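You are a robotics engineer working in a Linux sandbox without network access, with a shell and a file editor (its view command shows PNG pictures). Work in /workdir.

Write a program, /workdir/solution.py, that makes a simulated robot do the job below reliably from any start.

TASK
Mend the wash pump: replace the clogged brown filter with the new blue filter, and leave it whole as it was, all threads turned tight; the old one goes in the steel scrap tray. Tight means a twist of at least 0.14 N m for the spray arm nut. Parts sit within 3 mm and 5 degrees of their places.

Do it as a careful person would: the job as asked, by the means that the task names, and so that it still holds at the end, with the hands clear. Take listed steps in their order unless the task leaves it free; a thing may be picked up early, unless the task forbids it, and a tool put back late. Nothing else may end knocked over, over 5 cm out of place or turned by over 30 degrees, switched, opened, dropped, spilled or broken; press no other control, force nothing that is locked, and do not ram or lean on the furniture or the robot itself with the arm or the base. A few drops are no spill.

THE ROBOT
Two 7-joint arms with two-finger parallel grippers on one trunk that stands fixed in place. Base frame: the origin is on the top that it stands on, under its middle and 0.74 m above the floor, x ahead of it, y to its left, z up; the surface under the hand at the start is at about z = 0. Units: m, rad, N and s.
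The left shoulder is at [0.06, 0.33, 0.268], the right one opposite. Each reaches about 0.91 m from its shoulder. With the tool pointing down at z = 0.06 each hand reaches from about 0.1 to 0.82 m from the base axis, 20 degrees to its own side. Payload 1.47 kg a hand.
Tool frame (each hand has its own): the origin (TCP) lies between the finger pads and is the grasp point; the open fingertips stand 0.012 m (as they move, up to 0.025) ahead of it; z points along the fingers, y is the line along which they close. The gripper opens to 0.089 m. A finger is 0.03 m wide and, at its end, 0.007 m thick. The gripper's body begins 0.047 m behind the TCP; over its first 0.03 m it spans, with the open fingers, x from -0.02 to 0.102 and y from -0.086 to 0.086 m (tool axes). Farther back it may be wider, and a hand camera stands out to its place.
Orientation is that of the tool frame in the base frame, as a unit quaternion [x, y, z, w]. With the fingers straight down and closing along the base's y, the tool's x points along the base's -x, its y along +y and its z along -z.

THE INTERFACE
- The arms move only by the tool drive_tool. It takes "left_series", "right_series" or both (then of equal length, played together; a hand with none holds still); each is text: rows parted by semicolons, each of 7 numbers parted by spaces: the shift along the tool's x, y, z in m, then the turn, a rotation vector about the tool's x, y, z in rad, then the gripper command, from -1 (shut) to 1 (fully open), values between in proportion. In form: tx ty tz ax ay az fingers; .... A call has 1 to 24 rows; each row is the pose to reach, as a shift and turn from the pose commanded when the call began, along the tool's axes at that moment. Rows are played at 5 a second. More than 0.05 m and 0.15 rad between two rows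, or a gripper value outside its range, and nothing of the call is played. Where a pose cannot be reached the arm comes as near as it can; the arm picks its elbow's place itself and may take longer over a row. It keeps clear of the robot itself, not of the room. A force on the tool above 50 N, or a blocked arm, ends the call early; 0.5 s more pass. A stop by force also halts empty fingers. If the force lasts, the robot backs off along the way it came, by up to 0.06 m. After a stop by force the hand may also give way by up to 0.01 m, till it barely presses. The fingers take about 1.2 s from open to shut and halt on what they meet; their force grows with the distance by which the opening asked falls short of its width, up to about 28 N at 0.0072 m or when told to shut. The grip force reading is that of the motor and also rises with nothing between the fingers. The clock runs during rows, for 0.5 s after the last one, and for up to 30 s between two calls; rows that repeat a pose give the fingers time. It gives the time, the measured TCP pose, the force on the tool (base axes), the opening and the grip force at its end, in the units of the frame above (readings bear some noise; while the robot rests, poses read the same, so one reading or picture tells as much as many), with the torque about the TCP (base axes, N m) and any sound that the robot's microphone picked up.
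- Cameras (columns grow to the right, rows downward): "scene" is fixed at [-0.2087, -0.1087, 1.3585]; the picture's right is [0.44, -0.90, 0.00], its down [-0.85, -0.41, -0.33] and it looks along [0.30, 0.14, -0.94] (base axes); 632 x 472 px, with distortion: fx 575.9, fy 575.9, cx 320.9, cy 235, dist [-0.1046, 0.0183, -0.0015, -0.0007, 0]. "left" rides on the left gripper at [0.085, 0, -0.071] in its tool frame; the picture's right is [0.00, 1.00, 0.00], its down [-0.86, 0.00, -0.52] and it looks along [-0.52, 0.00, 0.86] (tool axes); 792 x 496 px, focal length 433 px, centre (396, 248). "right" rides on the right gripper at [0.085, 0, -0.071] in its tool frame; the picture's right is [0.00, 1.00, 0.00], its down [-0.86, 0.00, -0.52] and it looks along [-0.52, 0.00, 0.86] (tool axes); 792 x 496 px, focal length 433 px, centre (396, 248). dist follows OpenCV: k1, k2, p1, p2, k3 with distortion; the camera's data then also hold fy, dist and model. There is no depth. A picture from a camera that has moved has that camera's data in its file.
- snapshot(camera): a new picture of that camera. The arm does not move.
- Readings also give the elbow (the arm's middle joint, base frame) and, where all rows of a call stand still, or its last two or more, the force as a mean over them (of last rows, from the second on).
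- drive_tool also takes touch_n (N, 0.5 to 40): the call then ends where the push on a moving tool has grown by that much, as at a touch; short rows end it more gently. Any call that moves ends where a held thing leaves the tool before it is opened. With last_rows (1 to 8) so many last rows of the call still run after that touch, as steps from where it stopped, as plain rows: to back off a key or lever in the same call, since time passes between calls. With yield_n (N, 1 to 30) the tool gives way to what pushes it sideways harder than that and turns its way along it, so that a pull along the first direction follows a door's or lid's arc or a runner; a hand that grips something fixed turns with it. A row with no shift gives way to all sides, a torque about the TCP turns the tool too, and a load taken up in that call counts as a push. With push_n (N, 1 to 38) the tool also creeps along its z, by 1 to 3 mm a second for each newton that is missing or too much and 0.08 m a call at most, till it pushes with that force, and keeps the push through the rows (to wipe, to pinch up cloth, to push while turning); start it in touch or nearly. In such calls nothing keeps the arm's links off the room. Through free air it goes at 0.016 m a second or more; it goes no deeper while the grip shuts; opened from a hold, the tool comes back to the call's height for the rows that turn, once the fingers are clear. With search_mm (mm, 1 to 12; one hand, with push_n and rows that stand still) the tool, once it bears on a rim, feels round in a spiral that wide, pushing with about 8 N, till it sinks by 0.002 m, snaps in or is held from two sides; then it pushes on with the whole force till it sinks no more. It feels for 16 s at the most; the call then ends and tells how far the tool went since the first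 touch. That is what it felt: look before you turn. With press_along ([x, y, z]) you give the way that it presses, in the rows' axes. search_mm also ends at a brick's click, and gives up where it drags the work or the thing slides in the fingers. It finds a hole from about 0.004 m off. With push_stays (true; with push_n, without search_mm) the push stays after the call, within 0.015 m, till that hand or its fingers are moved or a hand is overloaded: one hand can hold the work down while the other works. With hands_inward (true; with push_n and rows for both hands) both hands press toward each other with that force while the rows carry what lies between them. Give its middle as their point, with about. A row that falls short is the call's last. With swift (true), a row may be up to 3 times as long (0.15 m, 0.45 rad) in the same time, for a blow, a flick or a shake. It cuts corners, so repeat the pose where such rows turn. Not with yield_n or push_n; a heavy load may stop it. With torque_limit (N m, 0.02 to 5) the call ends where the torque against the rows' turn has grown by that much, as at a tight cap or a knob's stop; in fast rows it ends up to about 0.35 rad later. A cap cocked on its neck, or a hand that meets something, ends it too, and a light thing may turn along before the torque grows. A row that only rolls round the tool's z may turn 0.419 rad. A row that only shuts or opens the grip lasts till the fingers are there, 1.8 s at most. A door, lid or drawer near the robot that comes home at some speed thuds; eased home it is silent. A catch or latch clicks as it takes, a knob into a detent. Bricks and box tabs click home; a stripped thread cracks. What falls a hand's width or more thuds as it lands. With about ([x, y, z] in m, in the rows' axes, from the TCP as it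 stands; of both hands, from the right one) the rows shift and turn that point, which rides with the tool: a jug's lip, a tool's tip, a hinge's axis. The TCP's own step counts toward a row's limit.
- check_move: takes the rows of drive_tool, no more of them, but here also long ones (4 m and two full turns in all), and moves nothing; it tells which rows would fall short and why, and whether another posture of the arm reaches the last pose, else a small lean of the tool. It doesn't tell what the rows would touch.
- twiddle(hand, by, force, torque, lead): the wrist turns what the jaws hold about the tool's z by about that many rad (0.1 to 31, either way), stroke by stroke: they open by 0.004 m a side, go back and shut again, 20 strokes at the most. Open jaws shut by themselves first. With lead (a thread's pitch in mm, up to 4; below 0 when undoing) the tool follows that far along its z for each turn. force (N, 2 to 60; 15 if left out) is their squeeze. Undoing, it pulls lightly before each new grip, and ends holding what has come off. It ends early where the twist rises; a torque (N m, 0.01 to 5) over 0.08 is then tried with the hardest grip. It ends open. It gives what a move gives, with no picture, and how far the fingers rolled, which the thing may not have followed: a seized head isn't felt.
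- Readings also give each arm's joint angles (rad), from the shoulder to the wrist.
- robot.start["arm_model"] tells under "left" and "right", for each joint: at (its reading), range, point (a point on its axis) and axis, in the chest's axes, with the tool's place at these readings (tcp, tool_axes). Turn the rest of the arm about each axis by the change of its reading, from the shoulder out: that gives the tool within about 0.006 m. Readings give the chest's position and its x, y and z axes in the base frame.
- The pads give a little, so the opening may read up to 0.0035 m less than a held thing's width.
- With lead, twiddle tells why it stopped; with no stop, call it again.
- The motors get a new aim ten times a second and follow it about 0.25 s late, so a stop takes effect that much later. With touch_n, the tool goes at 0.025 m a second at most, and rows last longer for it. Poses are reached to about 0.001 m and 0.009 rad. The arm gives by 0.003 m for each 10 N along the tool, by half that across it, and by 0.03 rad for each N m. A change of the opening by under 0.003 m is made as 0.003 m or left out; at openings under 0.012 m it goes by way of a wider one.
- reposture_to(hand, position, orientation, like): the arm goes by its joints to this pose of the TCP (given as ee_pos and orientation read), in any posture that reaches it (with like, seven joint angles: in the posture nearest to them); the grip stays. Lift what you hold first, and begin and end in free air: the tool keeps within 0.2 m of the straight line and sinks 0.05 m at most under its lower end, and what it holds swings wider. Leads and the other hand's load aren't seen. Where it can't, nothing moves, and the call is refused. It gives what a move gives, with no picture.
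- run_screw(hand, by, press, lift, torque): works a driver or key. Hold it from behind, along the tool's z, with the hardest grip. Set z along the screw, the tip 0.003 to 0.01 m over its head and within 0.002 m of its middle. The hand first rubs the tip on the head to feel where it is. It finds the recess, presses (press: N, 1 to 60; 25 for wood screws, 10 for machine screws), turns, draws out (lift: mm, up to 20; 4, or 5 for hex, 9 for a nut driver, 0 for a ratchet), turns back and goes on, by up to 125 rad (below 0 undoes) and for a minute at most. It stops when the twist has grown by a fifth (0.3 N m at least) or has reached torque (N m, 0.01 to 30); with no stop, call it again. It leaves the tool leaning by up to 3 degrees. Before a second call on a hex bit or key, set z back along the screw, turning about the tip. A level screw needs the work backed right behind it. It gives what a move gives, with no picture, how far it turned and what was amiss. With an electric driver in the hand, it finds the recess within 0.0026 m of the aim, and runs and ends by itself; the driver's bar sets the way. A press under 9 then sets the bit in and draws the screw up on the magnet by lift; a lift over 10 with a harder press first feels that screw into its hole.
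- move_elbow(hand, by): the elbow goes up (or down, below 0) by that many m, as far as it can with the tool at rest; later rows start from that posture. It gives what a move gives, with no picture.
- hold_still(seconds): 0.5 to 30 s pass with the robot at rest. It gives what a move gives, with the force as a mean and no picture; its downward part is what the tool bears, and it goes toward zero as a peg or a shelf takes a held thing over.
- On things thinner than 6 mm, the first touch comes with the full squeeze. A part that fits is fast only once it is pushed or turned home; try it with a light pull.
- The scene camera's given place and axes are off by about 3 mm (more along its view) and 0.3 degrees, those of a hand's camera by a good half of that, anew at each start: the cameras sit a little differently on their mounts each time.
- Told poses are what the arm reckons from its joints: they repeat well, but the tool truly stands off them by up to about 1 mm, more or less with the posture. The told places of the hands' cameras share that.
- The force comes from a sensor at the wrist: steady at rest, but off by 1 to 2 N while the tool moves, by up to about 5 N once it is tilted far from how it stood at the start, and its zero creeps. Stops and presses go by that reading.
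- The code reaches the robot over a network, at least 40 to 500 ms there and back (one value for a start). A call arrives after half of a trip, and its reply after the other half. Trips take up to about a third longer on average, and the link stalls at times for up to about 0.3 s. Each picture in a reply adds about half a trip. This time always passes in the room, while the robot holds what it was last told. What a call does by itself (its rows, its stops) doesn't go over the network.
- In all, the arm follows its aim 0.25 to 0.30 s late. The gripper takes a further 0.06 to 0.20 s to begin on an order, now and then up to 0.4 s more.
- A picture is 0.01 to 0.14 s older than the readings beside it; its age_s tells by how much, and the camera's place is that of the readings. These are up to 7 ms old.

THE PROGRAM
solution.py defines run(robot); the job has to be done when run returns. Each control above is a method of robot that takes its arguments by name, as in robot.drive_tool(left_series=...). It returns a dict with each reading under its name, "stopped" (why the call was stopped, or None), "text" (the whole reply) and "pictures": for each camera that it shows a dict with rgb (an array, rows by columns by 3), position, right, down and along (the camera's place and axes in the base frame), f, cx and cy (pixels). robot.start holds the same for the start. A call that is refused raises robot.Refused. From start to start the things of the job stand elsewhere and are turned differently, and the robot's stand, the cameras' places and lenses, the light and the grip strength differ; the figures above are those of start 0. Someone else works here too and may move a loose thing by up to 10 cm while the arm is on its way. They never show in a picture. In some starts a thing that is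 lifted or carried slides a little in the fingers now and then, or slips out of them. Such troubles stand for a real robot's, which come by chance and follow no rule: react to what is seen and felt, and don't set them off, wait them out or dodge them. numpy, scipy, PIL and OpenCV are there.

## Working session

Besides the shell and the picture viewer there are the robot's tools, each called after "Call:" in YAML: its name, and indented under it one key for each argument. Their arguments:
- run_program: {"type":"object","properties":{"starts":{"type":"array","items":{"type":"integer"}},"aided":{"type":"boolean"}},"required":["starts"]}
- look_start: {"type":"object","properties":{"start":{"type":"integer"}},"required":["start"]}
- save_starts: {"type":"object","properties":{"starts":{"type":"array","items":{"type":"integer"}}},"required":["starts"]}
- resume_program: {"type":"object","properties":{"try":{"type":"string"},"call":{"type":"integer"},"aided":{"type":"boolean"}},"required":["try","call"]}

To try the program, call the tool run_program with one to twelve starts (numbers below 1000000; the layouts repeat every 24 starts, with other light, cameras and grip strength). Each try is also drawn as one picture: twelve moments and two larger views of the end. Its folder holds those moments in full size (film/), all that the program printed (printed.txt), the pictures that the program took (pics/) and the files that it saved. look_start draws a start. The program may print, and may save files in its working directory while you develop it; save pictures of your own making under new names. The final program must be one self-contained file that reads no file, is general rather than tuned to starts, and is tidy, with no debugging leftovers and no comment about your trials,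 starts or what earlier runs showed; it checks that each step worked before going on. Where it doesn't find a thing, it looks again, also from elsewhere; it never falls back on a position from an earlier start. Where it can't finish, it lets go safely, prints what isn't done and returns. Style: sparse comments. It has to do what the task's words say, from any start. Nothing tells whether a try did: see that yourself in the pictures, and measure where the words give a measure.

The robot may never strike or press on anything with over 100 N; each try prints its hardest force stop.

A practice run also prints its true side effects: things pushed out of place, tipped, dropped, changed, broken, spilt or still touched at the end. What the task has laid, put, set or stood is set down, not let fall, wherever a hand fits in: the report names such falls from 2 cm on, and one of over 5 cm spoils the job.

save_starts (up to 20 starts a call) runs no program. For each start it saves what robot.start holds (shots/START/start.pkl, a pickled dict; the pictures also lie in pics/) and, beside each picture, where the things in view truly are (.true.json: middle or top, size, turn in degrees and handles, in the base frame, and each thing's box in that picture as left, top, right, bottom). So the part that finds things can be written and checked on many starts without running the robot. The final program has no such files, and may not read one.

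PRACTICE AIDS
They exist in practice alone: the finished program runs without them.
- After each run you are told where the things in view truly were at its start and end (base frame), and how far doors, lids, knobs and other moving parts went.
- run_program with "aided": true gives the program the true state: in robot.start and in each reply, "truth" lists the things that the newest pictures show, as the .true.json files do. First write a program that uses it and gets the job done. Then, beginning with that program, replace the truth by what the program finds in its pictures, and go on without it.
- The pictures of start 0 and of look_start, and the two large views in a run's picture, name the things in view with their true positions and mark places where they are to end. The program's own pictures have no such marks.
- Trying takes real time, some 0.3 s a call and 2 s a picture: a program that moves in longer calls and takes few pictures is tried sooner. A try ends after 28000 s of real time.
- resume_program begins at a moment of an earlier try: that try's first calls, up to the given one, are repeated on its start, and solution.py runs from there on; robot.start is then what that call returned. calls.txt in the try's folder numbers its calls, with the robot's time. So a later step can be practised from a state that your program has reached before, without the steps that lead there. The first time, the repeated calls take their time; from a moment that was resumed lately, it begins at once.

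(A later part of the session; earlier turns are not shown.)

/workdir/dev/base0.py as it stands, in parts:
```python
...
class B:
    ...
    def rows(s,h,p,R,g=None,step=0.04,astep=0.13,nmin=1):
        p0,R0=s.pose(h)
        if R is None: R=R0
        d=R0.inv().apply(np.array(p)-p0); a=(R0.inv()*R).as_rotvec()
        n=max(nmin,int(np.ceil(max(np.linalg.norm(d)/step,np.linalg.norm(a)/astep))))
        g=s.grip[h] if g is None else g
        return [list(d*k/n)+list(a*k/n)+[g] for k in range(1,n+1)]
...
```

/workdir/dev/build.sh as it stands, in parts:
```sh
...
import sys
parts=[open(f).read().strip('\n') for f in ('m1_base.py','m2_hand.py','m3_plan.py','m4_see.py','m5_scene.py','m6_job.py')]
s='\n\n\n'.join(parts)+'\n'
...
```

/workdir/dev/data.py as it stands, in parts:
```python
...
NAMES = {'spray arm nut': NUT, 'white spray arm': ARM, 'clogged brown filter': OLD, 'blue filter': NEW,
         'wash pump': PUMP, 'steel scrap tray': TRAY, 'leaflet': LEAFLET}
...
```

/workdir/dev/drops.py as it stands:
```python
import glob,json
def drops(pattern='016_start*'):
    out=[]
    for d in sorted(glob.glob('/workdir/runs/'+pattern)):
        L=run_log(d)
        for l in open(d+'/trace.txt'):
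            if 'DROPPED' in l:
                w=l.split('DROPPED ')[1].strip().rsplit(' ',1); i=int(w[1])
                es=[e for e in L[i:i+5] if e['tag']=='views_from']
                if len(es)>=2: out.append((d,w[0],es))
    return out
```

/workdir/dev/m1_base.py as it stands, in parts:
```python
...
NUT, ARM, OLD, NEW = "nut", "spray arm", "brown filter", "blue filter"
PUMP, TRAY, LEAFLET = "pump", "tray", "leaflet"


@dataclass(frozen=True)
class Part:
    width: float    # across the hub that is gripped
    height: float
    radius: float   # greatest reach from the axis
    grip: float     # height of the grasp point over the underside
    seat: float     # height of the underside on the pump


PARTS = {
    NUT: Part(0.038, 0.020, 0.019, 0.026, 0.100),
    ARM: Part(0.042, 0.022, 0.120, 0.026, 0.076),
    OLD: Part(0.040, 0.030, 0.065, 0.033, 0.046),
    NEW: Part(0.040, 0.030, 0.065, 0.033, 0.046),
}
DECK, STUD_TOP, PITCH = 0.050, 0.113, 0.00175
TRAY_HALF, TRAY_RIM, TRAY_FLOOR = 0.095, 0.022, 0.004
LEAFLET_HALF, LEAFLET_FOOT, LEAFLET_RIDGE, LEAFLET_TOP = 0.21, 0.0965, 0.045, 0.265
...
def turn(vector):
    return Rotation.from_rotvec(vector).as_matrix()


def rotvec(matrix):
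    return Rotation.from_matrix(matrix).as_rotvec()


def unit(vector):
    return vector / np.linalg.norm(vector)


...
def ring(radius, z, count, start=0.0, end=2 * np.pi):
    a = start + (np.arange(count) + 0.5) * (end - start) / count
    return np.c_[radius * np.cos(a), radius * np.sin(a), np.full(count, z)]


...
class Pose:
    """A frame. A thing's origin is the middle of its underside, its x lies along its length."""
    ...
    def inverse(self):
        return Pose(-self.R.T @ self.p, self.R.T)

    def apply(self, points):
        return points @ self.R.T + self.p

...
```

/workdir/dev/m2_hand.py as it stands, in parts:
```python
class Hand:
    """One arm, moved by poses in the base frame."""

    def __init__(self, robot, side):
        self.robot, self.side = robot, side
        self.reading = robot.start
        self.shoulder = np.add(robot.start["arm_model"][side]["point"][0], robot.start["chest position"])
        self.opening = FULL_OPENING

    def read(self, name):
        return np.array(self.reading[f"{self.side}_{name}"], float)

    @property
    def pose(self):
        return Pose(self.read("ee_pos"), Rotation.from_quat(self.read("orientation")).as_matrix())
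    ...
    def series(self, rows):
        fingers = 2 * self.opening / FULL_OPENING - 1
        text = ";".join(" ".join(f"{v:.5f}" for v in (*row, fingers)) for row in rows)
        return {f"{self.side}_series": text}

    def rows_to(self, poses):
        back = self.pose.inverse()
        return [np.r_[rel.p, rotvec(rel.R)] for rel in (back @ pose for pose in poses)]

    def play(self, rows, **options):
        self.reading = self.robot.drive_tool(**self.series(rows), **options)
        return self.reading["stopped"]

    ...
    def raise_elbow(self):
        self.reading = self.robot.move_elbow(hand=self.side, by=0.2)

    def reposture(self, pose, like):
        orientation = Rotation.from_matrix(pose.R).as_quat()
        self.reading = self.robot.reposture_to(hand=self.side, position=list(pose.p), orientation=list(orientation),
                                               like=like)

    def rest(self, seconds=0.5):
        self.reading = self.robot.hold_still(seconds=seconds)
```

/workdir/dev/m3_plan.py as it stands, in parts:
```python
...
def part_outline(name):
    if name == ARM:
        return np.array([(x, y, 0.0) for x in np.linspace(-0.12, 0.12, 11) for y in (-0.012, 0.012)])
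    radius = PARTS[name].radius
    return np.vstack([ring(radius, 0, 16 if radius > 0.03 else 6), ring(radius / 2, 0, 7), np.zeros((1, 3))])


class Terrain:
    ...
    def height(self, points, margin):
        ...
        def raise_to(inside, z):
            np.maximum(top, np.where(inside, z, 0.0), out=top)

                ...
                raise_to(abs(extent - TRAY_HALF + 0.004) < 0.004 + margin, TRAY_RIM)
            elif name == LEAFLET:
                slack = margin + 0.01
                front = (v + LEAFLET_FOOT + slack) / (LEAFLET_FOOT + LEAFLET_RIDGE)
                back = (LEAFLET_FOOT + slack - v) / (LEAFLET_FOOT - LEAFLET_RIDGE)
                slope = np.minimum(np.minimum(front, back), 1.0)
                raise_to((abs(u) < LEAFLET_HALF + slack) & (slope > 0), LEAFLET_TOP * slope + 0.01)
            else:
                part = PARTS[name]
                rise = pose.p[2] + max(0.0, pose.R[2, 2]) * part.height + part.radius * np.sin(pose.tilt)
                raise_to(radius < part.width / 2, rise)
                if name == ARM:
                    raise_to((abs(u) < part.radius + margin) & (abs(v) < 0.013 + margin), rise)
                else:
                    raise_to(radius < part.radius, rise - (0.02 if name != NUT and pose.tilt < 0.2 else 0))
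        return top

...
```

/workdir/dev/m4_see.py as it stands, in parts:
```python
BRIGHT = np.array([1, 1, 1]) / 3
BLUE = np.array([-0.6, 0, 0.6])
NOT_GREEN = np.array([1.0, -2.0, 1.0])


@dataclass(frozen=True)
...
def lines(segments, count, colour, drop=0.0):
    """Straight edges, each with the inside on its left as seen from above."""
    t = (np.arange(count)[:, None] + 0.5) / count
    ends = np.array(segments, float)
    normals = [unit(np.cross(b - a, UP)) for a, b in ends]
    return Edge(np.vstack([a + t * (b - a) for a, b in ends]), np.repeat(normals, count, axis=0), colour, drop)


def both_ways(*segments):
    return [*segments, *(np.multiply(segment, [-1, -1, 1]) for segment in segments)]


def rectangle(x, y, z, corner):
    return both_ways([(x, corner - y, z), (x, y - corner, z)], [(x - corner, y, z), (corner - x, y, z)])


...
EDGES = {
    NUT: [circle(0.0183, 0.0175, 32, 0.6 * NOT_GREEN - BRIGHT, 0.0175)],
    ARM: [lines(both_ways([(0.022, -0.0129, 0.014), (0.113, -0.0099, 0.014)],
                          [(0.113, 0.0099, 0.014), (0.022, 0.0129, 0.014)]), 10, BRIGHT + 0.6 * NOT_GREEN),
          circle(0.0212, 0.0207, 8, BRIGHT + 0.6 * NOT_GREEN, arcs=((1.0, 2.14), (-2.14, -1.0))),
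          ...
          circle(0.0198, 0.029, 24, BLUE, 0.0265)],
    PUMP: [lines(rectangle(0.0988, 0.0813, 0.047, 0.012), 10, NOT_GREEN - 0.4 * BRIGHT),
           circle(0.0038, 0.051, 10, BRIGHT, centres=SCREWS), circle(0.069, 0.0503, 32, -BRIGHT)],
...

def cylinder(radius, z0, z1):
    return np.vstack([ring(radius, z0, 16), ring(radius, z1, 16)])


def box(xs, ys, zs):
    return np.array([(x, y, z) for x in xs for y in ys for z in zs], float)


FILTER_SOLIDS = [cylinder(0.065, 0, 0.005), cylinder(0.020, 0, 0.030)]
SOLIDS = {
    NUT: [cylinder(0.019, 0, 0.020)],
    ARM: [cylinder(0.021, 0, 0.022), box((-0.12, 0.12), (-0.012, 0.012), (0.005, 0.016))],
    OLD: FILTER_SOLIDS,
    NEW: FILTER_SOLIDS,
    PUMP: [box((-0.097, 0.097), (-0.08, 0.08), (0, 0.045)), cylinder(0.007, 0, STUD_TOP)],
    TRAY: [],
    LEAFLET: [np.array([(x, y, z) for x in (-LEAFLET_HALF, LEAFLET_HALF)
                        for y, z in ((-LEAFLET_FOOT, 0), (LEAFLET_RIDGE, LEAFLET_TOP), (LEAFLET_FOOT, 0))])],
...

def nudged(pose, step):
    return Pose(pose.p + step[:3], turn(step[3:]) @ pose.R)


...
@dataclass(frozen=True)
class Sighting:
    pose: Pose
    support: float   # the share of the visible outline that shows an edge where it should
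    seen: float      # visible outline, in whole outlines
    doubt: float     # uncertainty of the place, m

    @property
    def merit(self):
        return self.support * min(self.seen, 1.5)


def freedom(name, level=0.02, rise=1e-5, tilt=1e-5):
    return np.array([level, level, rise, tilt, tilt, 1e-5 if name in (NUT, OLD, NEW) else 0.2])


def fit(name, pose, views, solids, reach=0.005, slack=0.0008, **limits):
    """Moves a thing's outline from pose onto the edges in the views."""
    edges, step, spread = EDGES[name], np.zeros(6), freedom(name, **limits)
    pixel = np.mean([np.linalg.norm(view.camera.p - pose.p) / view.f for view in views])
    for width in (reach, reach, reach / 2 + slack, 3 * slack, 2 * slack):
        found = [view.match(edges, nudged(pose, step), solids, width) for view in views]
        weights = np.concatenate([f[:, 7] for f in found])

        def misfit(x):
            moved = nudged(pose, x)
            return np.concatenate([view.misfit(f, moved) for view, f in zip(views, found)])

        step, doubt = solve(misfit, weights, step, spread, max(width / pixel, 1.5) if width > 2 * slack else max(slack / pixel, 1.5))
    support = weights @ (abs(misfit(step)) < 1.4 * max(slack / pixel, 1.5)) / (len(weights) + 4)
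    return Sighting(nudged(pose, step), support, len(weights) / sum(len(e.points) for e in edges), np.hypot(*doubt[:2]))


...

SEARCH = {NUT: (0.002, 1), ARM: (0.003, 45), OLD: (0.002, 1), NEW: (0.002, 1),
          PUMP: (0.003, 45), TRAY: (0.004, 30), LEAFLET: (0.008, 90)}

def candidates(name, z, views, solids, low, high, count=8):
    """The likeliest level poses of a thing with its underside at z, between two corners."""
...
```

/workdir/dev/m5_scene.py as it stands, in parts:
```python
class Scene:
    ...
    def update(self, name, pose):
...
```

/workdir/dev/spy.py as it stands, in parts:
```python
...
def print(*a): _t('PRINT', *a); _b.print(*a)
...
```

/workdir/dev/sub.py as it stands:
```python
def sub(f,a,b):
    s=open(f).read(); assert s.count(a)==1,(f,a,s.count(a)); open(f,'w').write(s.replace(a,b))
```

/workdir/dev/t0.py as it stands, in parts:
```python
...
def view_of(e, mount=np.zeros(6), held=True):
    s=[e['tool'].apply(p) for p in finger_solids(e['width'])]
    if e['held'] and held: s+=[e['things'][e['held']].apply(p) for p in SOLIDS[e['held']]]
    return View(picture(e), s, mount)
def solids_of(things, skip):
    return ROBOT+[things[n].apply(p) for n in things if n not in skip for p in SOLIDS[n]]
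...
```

View /tmp/nut.png

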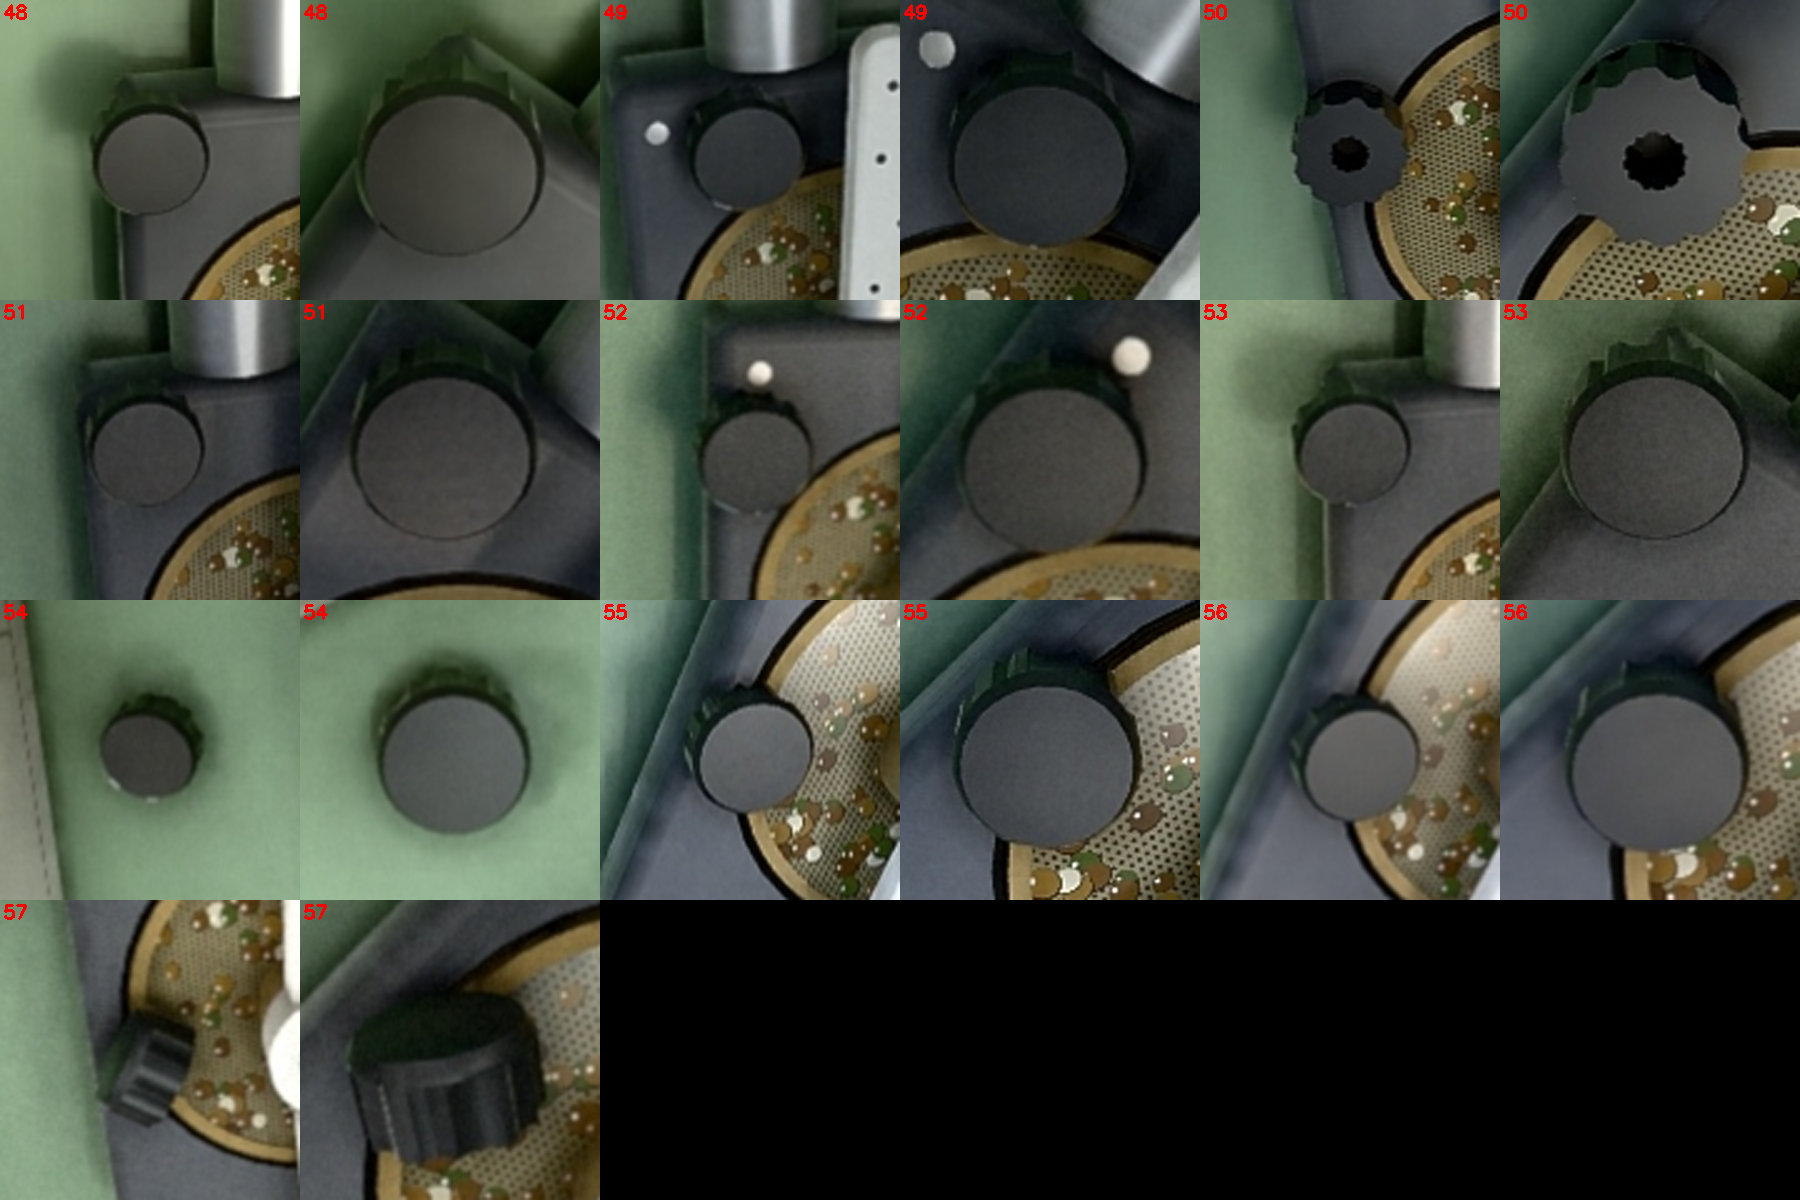

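View /tmp/spr.png

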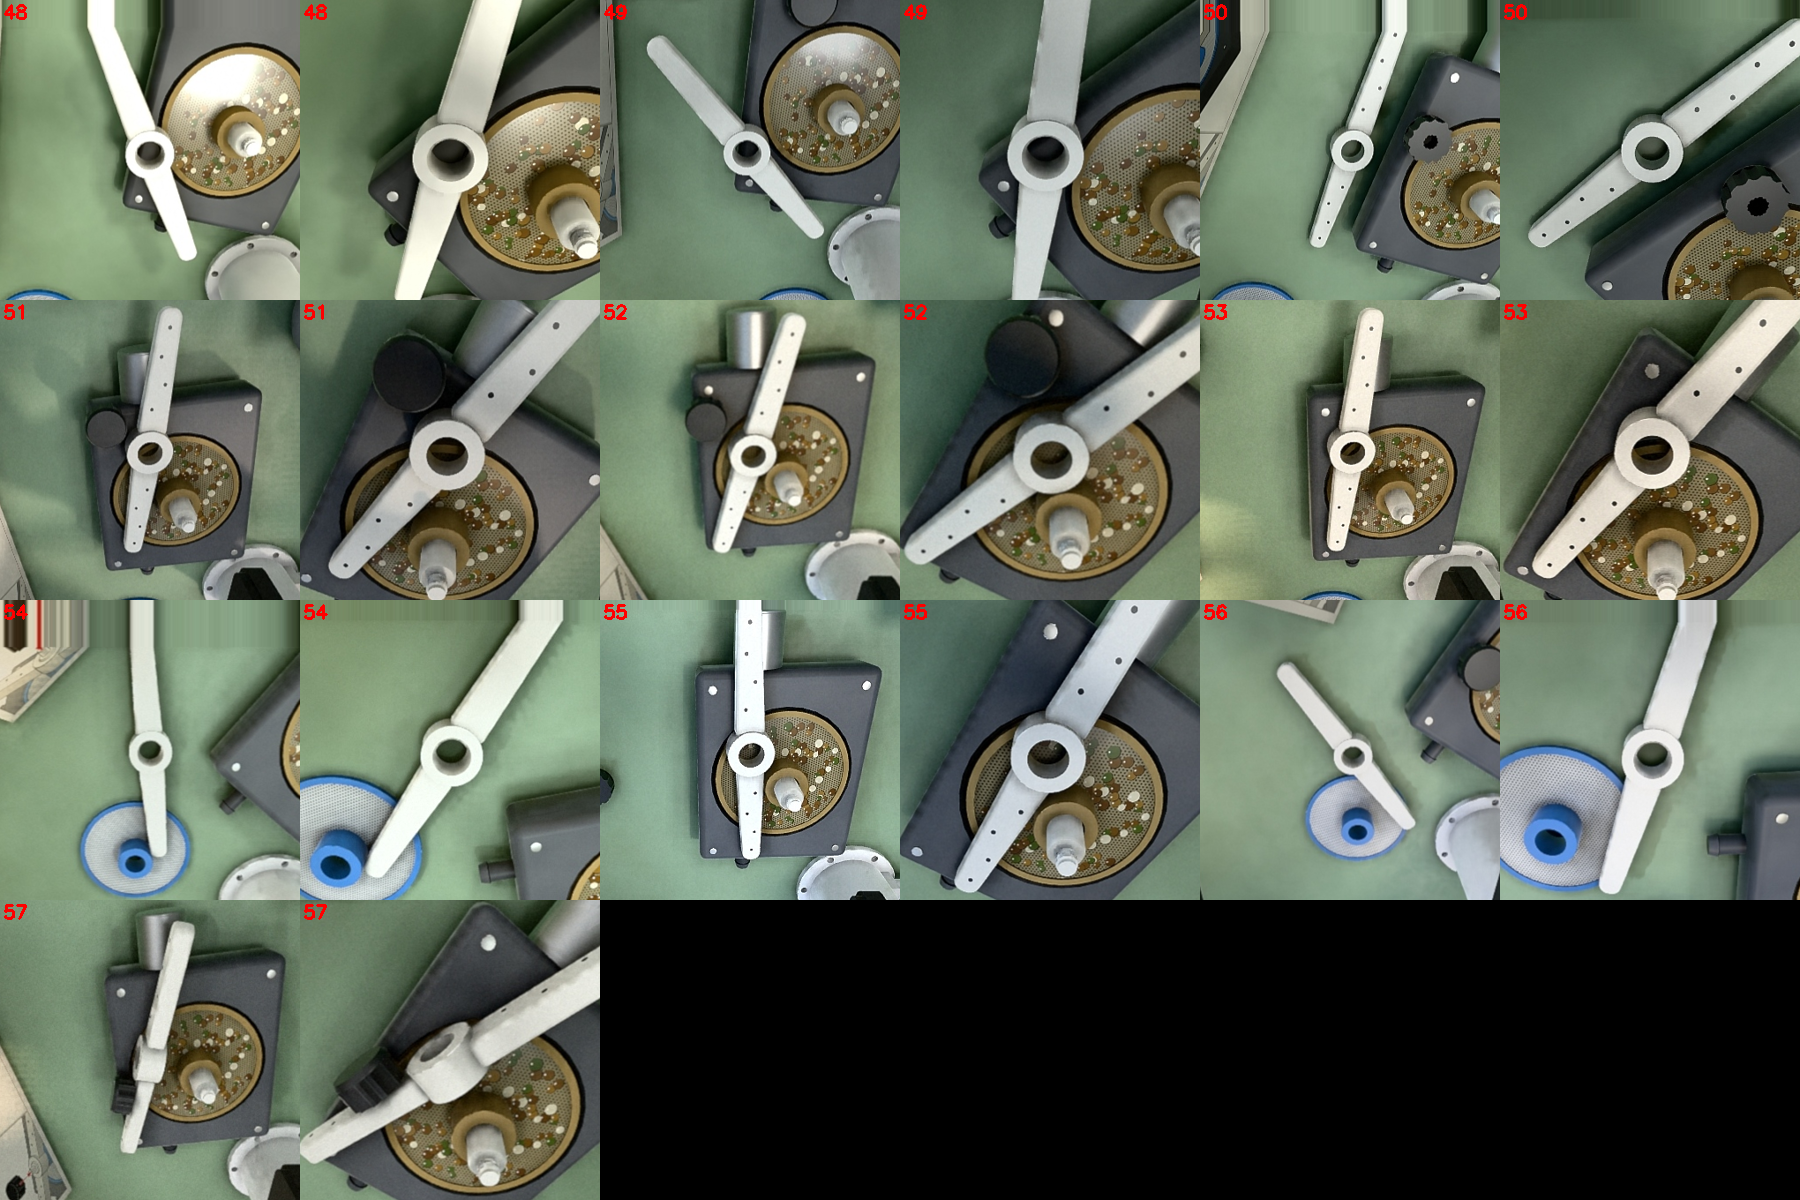

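```bash
cd /workdir/dev && cp m?_*.py keep/ && python - <<'P'
from sub import sub
# ---- m1
sub('m1_base.py','''PUMP, TRAY, LEAFLET = "pump", "tray", "leaflet"
''','''PUMP, TRAY, LEAFLET = "pump", "tray", "leaflet"
# On its side a part has another outline and is gripped differently, so it goes by another name.
NUT_ON_SIDE, ARM_ON_SIDE = "toppled nut", "toppled spray arm"
OTHER_LIE = {NUT: NUT_ON_SIDE, NUT_ON_SIDE: NUT, ARM: ARM_ON_SIDE, ARM_ON_SIDE: ARM}
ROUND, BARS = (NUT, OLD, NEW), (ARM, ARM_ON_SIDE)
''')
sub('m1_base.py','''    width: float    # across the hub that is gripped
    height: float
    radius: float   # greatest reach from the axis
    grip: float     # height of the grasp point over the underside
    seat: float     # height of the underside on the pump
''','''    width: float        # across the hub that is gripped
    height: float
    radius: float       # greatest reach from the axis
    grip: float         # height of the grasp point over the underside
    seat: float = 0.0   # height of the underside on the pump
''')
sub('m1_base.py','''    NEW: Part(0.040, 0.030, 0.065, 0.033, 0.046),
''','''    NEW: Part(0.040, 0.030, 0.065, 0.033, 0.046),
    NUT_ON_SIDE: Part(0.038, 0.038, 0.021, 0.031),
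    ARM_ON_SIDE: Part(0.022, 0.042, 0.120, 0.041),
''')
# ---- m2
sub('m2_hand.py','''    """One arm, moved by poses in the base frame."""

    def __init__(self, robot, side):
        self.robot, self.side = robot, side
        self.reading = robot.start
''','''    """One arm, moved by poses in the base frame. The arms share their latest reading."""

    def __init__(self, robot, side, reading):
        self.robot, self.side, self.reading = robot, side, reading
''')
sub('m2_hand.py','''        back = self.pose.inverse()
        return [np.r_[rel.p, rotvec(rel.R)] for rel in (back @ pose for pose in poses)]
''','''        back, rows, last = self.pose.inverse(), [], np.zeros(3)
        for pose in poses:
            relative = back @ pose
            spin = rotvec(relative.R)
            last = spin - 2 * np.pi * unit(spin) if np.linalg.norm(spin - last) > np.pi else spin
            rows.append(np.r_[relative.p, last])
        return rows
''')
sub('m2_hand.py','self.reading = self.robot.drive_tool(**self.series(rows), **options)','self.reading.update(self.robot.drive_tool(**self.series(rows), **options))')
sub('m2_hand.py','self.reading = self.robot.move_elbow(hand=self.side, by=0.2)','self.reading.update(self.robot.move_elbow(hand=self.side, by=0.2))')
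sub('m2_hand.py','''        self.reading = self.robot.reposture_to(hand=self.side, position=list(pose.p), orientation=list(orientation),
                                               like=like)''','''        self.reading.update(self.robot.reposture_to(hand=self.side, position=list(pose.p),
                                                    orientation=list(orientation), like=like))''')
sub('m2_hand.py','self.reading = self.robot.hold_still(seconds=seconds)','self.reading.update(self.robot.hold_still(seconds=seconds))')
# ---- m3: solids move in front of the terrain
s=open('m4_see.py').read()
a=s.index('def cylinder'); b=s.index('def nudged')
solids=s[a:b]; open('m4_see.py','w').write(s[:a]+s[b:])
open('m3_plan.py','w').write(solids+open('keep/m3_plan.py').read())
sub('m3_plan.py','''    NEW: FILTER_SOLIDS,
''','''    NEW: FILTER_SOLIDS,
    NUT_ON_SIDE: [box((-0.01, 0.01), (-0.019, 0.019), (0, 0.038))],
    ARM_ON_SIDE: [box((-0.021, 0.021), (-0.011, 0.011), (0, 0.042)), box((-0.12, 0.12), (-0.006, 0.006), (0.008, 0.034))],
''')
sub('m3_plan.py','''    if name == ARM:
        return np.array''','''    if name in BARS:
        return np.array''')
sub('m3_plan.py','''                part = PARTS[name]
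                rise = pose.p[2] + max(0.0, pose.R[2, 2]) * part.height + part.radius * np.sin(pose.tilt)
                raise_to(radius < part.width / 2, rise)
                if name == ARM:
                    raise_to((abs(u) < part.radius + margin) & (abs(v) < 0.013 + margin), rise)
                else:
                    raise_to(radius < part.radius, rise - (0.02 if name != NUT and pose.tilt < 0.2 else 0))
''','''                for solid in SOLIDS[name]:
                    long, wide = solid[:, :2].max(axis=0) + margin
                    inside = (abs(u) < long) & (abs(v) < wide) & (radius < np.hypot(*solid[0, :2]))
                    raise_to(inside, pose.apply(solid)[:, 2].max())
''')
# ---- m4
sub('m4_see.py','''    PUMP: [lines(rectangle(0.0988''','''    NUT_ON_SIDE: [lines(both_ways([(-0.008, -0.0185, 0.021), (0.008, -0.0185, 0.021)]), 7, DARK, 0.004),
                  lines(both_ways([(0.01, -0.011, 0.036), (0.01, 0.011, 0.036)]), 9, DARK, 0.034)],
    ARM_ON_SIDE: [lines(both_ways([(0.024, -0.0055, 0.033), (0.11, -0.0055, 0.03)],
                                  [(0.11, 0.0055, 0.03), (0.024, 0.0055, 0.033)]), 10, WHITE, 0.021),
                  lines(both_ways([(-0.008, -0.011, 0.041), (0.008, -0.011, 0.041)]), 5, WHITE, 0.04),
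                  lines(both_ways([(0.12, -0.003, 0.025), (0.12, 0.003, 0.025)]), 4, WHITE, 0.008)],
    PUMP: [lines(rectangle(0.0988''')
sub('m4_see.py','''NOT_GREEN = np.array([1.0, -2.0, 1.0])
''','''NOT_GREEN = np.array([1.0, -2.0, 1.0])
WHITE, DARK = 0.6 * NOT_GREEN + BRIGHT, 0.6 * NOT_GREEN - BRIGHT
''')
s=open('m4_see.py').read().replace('32, 0.6 * NOT_GREEN - BRIGHT,','32, DARK,').replace('BRIGHT + 0.6 * NOT_GREEN','WHITE'); open('m4_see.py','w').write(s)
sub('m4_see.py','''class Sighting:
    pose: Pose''','''class Sighting:
    name: str
    pose: Pose''')
sub('m4_see.py','1e-5 if name in (NUT, OLD, NEW) else 0.2','1e-5 if name in ROUND else 0.2')
sub('m4_see.py','''    return Sighting(nudged(pose, step), support, len(weights) / sum(len(e.points) for e in edges), np.hypot(*doubt[:2]))''','''    seen = len(weights) / sum(len(edge.points) for edge in edges)
    return Sighting(name, nudged(pose, step), support, seen, np.hypot(*doubt[:2]))''')
sub('m4_see.py','''SEARCH = {NUT: (0.002, 1), ARM: (0.003, 45), OLD: (0.002, 1), NEW: (0.002, 1),
          PUMP: (0.003, 45),''','''SEARCH = {NUT: (0.002, 1), ARM: (0.003, 45), OLD: (0.002, 1), NEW: (0.002, 1), NUT_ON_SIDE: (0.002, 12),
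          ARM_ON_SIDE: (0.003, 45), PUMP: (0.003, 45),''')
P
cat > t8.py <<'P'
exec(open('t0.py').read()); exec(open('drops.py').read())
import sys
np.set_printoptions(precision=1)
D=drops(sys.argv[2] if len(sys.argv)>2 else '016_start*')
def centre(s): return s.pose.apply(np.array([0,0,PARTS[s.name].height/2]))
def tips(name):
    if name in BARS: return [np.array([0,a,0]) for a in (0,-.25,.25)]
    if name in (OLD,NEW): return [np.zeros(3),*ring(.35,0,6),*ring(.75,0,8)]
    return [np.zeros(3)]
for d,name,es in D:
    if name!=sys.argv[1]: continue
    t0=time.time()
    T=dict(es[-1]['things']); tr=[t for e in es for t in e['truth'] if NAMES.get(t['name'])==name][-1]
    B={n:Pose(np.array(p),np.array(R)) for n,(p,R) in es[0]['believed'].items()}
    near=B[name]; so=solids_of(B,[name]); V=[view_of(e,np.array(e['mount'])) for e in es]
    S=[]
    for lie in {name,OTHER_LIE.get(name,name)}:
        for z in (0,.025,.05,.075):
            for g in candidates(lie,z,V[:2],so,near.p[:2]-.16,near.p[:2]+.16,3):
                for tip in tips(lie):
                    S.append(fit(lie,g@Pose(np.zeros(3),turn(tip)),V[:2],so,.012,.0015,rise=.02,tilt=1e-5 if name==NUT else .2))
    S=[s for s in S if s.seen>.55]
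    S.sort(key=lambda s:-s.merit); b=S[0]
    err=lambda s:np.linalg.norm(centre(s)-tr['centre'])*1000
    false=[s for s in S if err(s)>10 or s.name!=b.name][:1]
    line=f"{d[-2:]} true z{tr['centre'][2]} t{tr['tilt']:3d} | {b.name[:7]:7s} e{err(b):5.1f} t{np.degrees(b.pose.tilt):3.0f} s{b.support:.2f} n{b.seen:.1f} | next "+''.join(f'{s.name[:7]} s{s.support:.2f} n{s.seen:.1f} e{err(s):.0f}' for s in false)
    if len(V)>2:
        c=fit(b.name,b.pose,V[2:],so,.006,.001,rise=.02,tilt=1e-5 if name==NUT else .2)
        line+=f" | close e{err(c):.1f} t{np.degrees(c.pose.tilt):.0f} s{c.support:.2f} n{c.seen:.1f}"
    print(line,'%.1fs'%(time.time()-t0))
P
for n in "spray arm" nut "brown filter" "blue filter"; do python t8.py "$n"; echo; done
```

```text
48 true z0.063 t180 | spray a e  2.3 t  2 s0.92 n2.0 | next toppled s0.90 n1.9 e3 | close e3.6 t1 s0.88 n2.9 3.0s
49 true z0.063 t180 | spray a e  1.0 t  2 s0.96 n2.0 | next toppled s0.85 n1.9 e1 | close e2.6 t2 s0.87 n2.9 3.0s
50 true z0.011 t  0 | toppled e  1.8 t 36 s0.97 n1.9 | next spray a s0.96 n2.0 e2 | close e2.5 t45 s0.80 n2.8 3.0s
51 true z0.063 t  0 | spray a e  0.9 t  0 s0.98 n2.0 | next toppled s0.88 n2.0 e1 | close e1.0 t0 s0.89 n3.0 2.9s
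52 true z0.062 t  2 | spray a e  1.8 t  2 s0.87 n1.9 | next toppled s0.86 n1.9 e1 | close e1.3 t2 s0.92 n2.8 2.9s
53 true z0.063 t  0 | spray a e  1.1 t  0 s0.94 n2.0 | next toppled s0.90 n2.0 e2 | close e1.7 t0 s0.87 n3.0 3.0s
54 true z0.012 t179 | spray a e  2.2 t  3 s0.88 n1.9 | next toppled s0.88 n1.8 e3 | close e2.7 t3 s0.78 n2.9 3.1s
55 true z0.063 t  1 | spray a e  1.2 t  2 s0.89 n1.9 | next toppled s0.86 n1.8 e1 | close e1.0 t1 s0.90 n2.8 2.9s
56 true z0.012 t178 | spray a e  1.4 t  3 s0.98 n2.0 | next toppled s0.89 n2.0 e2 | close e2.1 t3 s0.84 n2.9 3.1s
57 true z0.073 t 88 | toppled e  1.2 t 16 s0.86 n1.6 | next spray a s0.51 n1.5 e15 | close e2.7 t9 s0.65 n2.8 3.0s

48 true z0.062 t  0 | toppled e 64.8 t  0 s0.71 n1.2 | next toppled s0.71 n1.2 e65 | close e64.5 t0 s0.61 n1.8 0.7s
49 true z0.062 t  0 | toppled e 63.3 t  0 s0.54 n2.0 | next toppled s0.54 n2.0 e63 | close e69.8 t0 s0.24 n2.9 0.7s
50 true z0.062 t180 | nut     e  3.0 t  0 s0.75 n2.0 | next toppled s0.61 n2.0 e129 | close e2.0 t0 s0.72 n3.0 0.7s
51 true z0.062 t  0 | toppled e 54.2 t  0 s0.54 n2.0 | next toppled s0.54 n2.0 e54 | close e48.8 t0 s0.19 n3.0 0.7s
52 true z0.062 t  0 | nut     e 79.9 t  0 s0.51 n1.7 | next nut s0.51 n1.7 e80 | close e82.1 t0 s0.23 n1.9 0.7s
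53 true z0.062 t  0 | nut     e  1.7 t  0 s0.57 n2.0 | next nut s0.52 n1.7 e64 | close e1.2 t0 s0.85 n3.0 0.7s
54 true z0.01 t  0 | nut     e  2.3 t  0 s0.89 n1.2 | next toppled s0.78 n1.3 e15 | close e1.9 t0 s0.84 n3.0 0.7s
55 true z0.062 t  0 | toppled e115.5 t  0 s0.62 n1.1 | next toppled s0.62 n1.1 e115 | close e111.6 t0 s0.51 n1.6 0.7s
56 true z0.062 t  0 | toppled e216.4 t  0 s0.61 n1.6 | next toppled s0.61 n1.6 e216 | close e215.3 t0 s0.50 n0.1 0.7s
57 true z0.07 t 88 | nut     e  3.5 t  0 s0.72 n2.0 | next toppled s0.70 n2.0 e5 | close e1.7 t0 s0.57 n3.0 0.7s

48 true z0.036 t 16 | brown f e  2.7 t 17 s0.87 n2.0 | next brown f s0.60 n2.0 e12 | close e1.4 t17 s0.93 n3.0 4.3s
49 true z0.034 t 18 | brown f e  3.1 t 17 s0.89 n2.0 | next brown f s0.54 n2.0 e13 | close e1.2 t18 s0.91 n3.0 4.4s
50 true z0.035 t 15 | brown f e  3.0 t 17 s0.92 n2.0 | next brown f s0.65 n2.0 e10 | close e1.6 t16 s0.96 n3.0 4.3s
53 true z0.034 t 14 | brown f e  4.3 t 15 s0.89 n2.0 | next brown f s0.54 n2.0 e15 | close e2.0 t14 s0.92 n3.0 4.4s
54 true z0.048 t 33 | brown f e  0.8 t 29 s0.82 n2.0 | next brown f s0.53 n1.6 e24 | close e0.6 t31 s0.86 n3.0 4.3s
56 true z0.034 t 18 | brown f e  2.7 t 16 s0.81 n2.0 | next brown f s0.53 n2.0 e12 | close e1.2 t19 s0.88 n3.0 4.7s
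57 true z0.105 t 50 | brown f e  1.9 t 49 s0.88 n2.0 | next brown f s0.53 n2.0 e12 | close e0.4 t48 s0.87 n3.0 4.4s

51 true z0.08 t 16 | blue fi e  1.2 t 17 s0.98 n2.0 | next blue fi s0.41 n2.0 e23 | close e0.6 t17 s0.98 n3.0 5.8s
54 true z0.033 t 17 | blue fi e  1.4 t 17 s0.96 n1.6 | next blue fi s0.49 n1.6 e20 | close e1.5 t17 s0.92 n2.8 6.0s
55 true z0.015 t  0 | blue fi e  1.7 t  0 s0.97 n1.7 | next blue fi s0.52 n1.8 e11 | close e1.4 t0 s0.96 n3.0 6.5s
```

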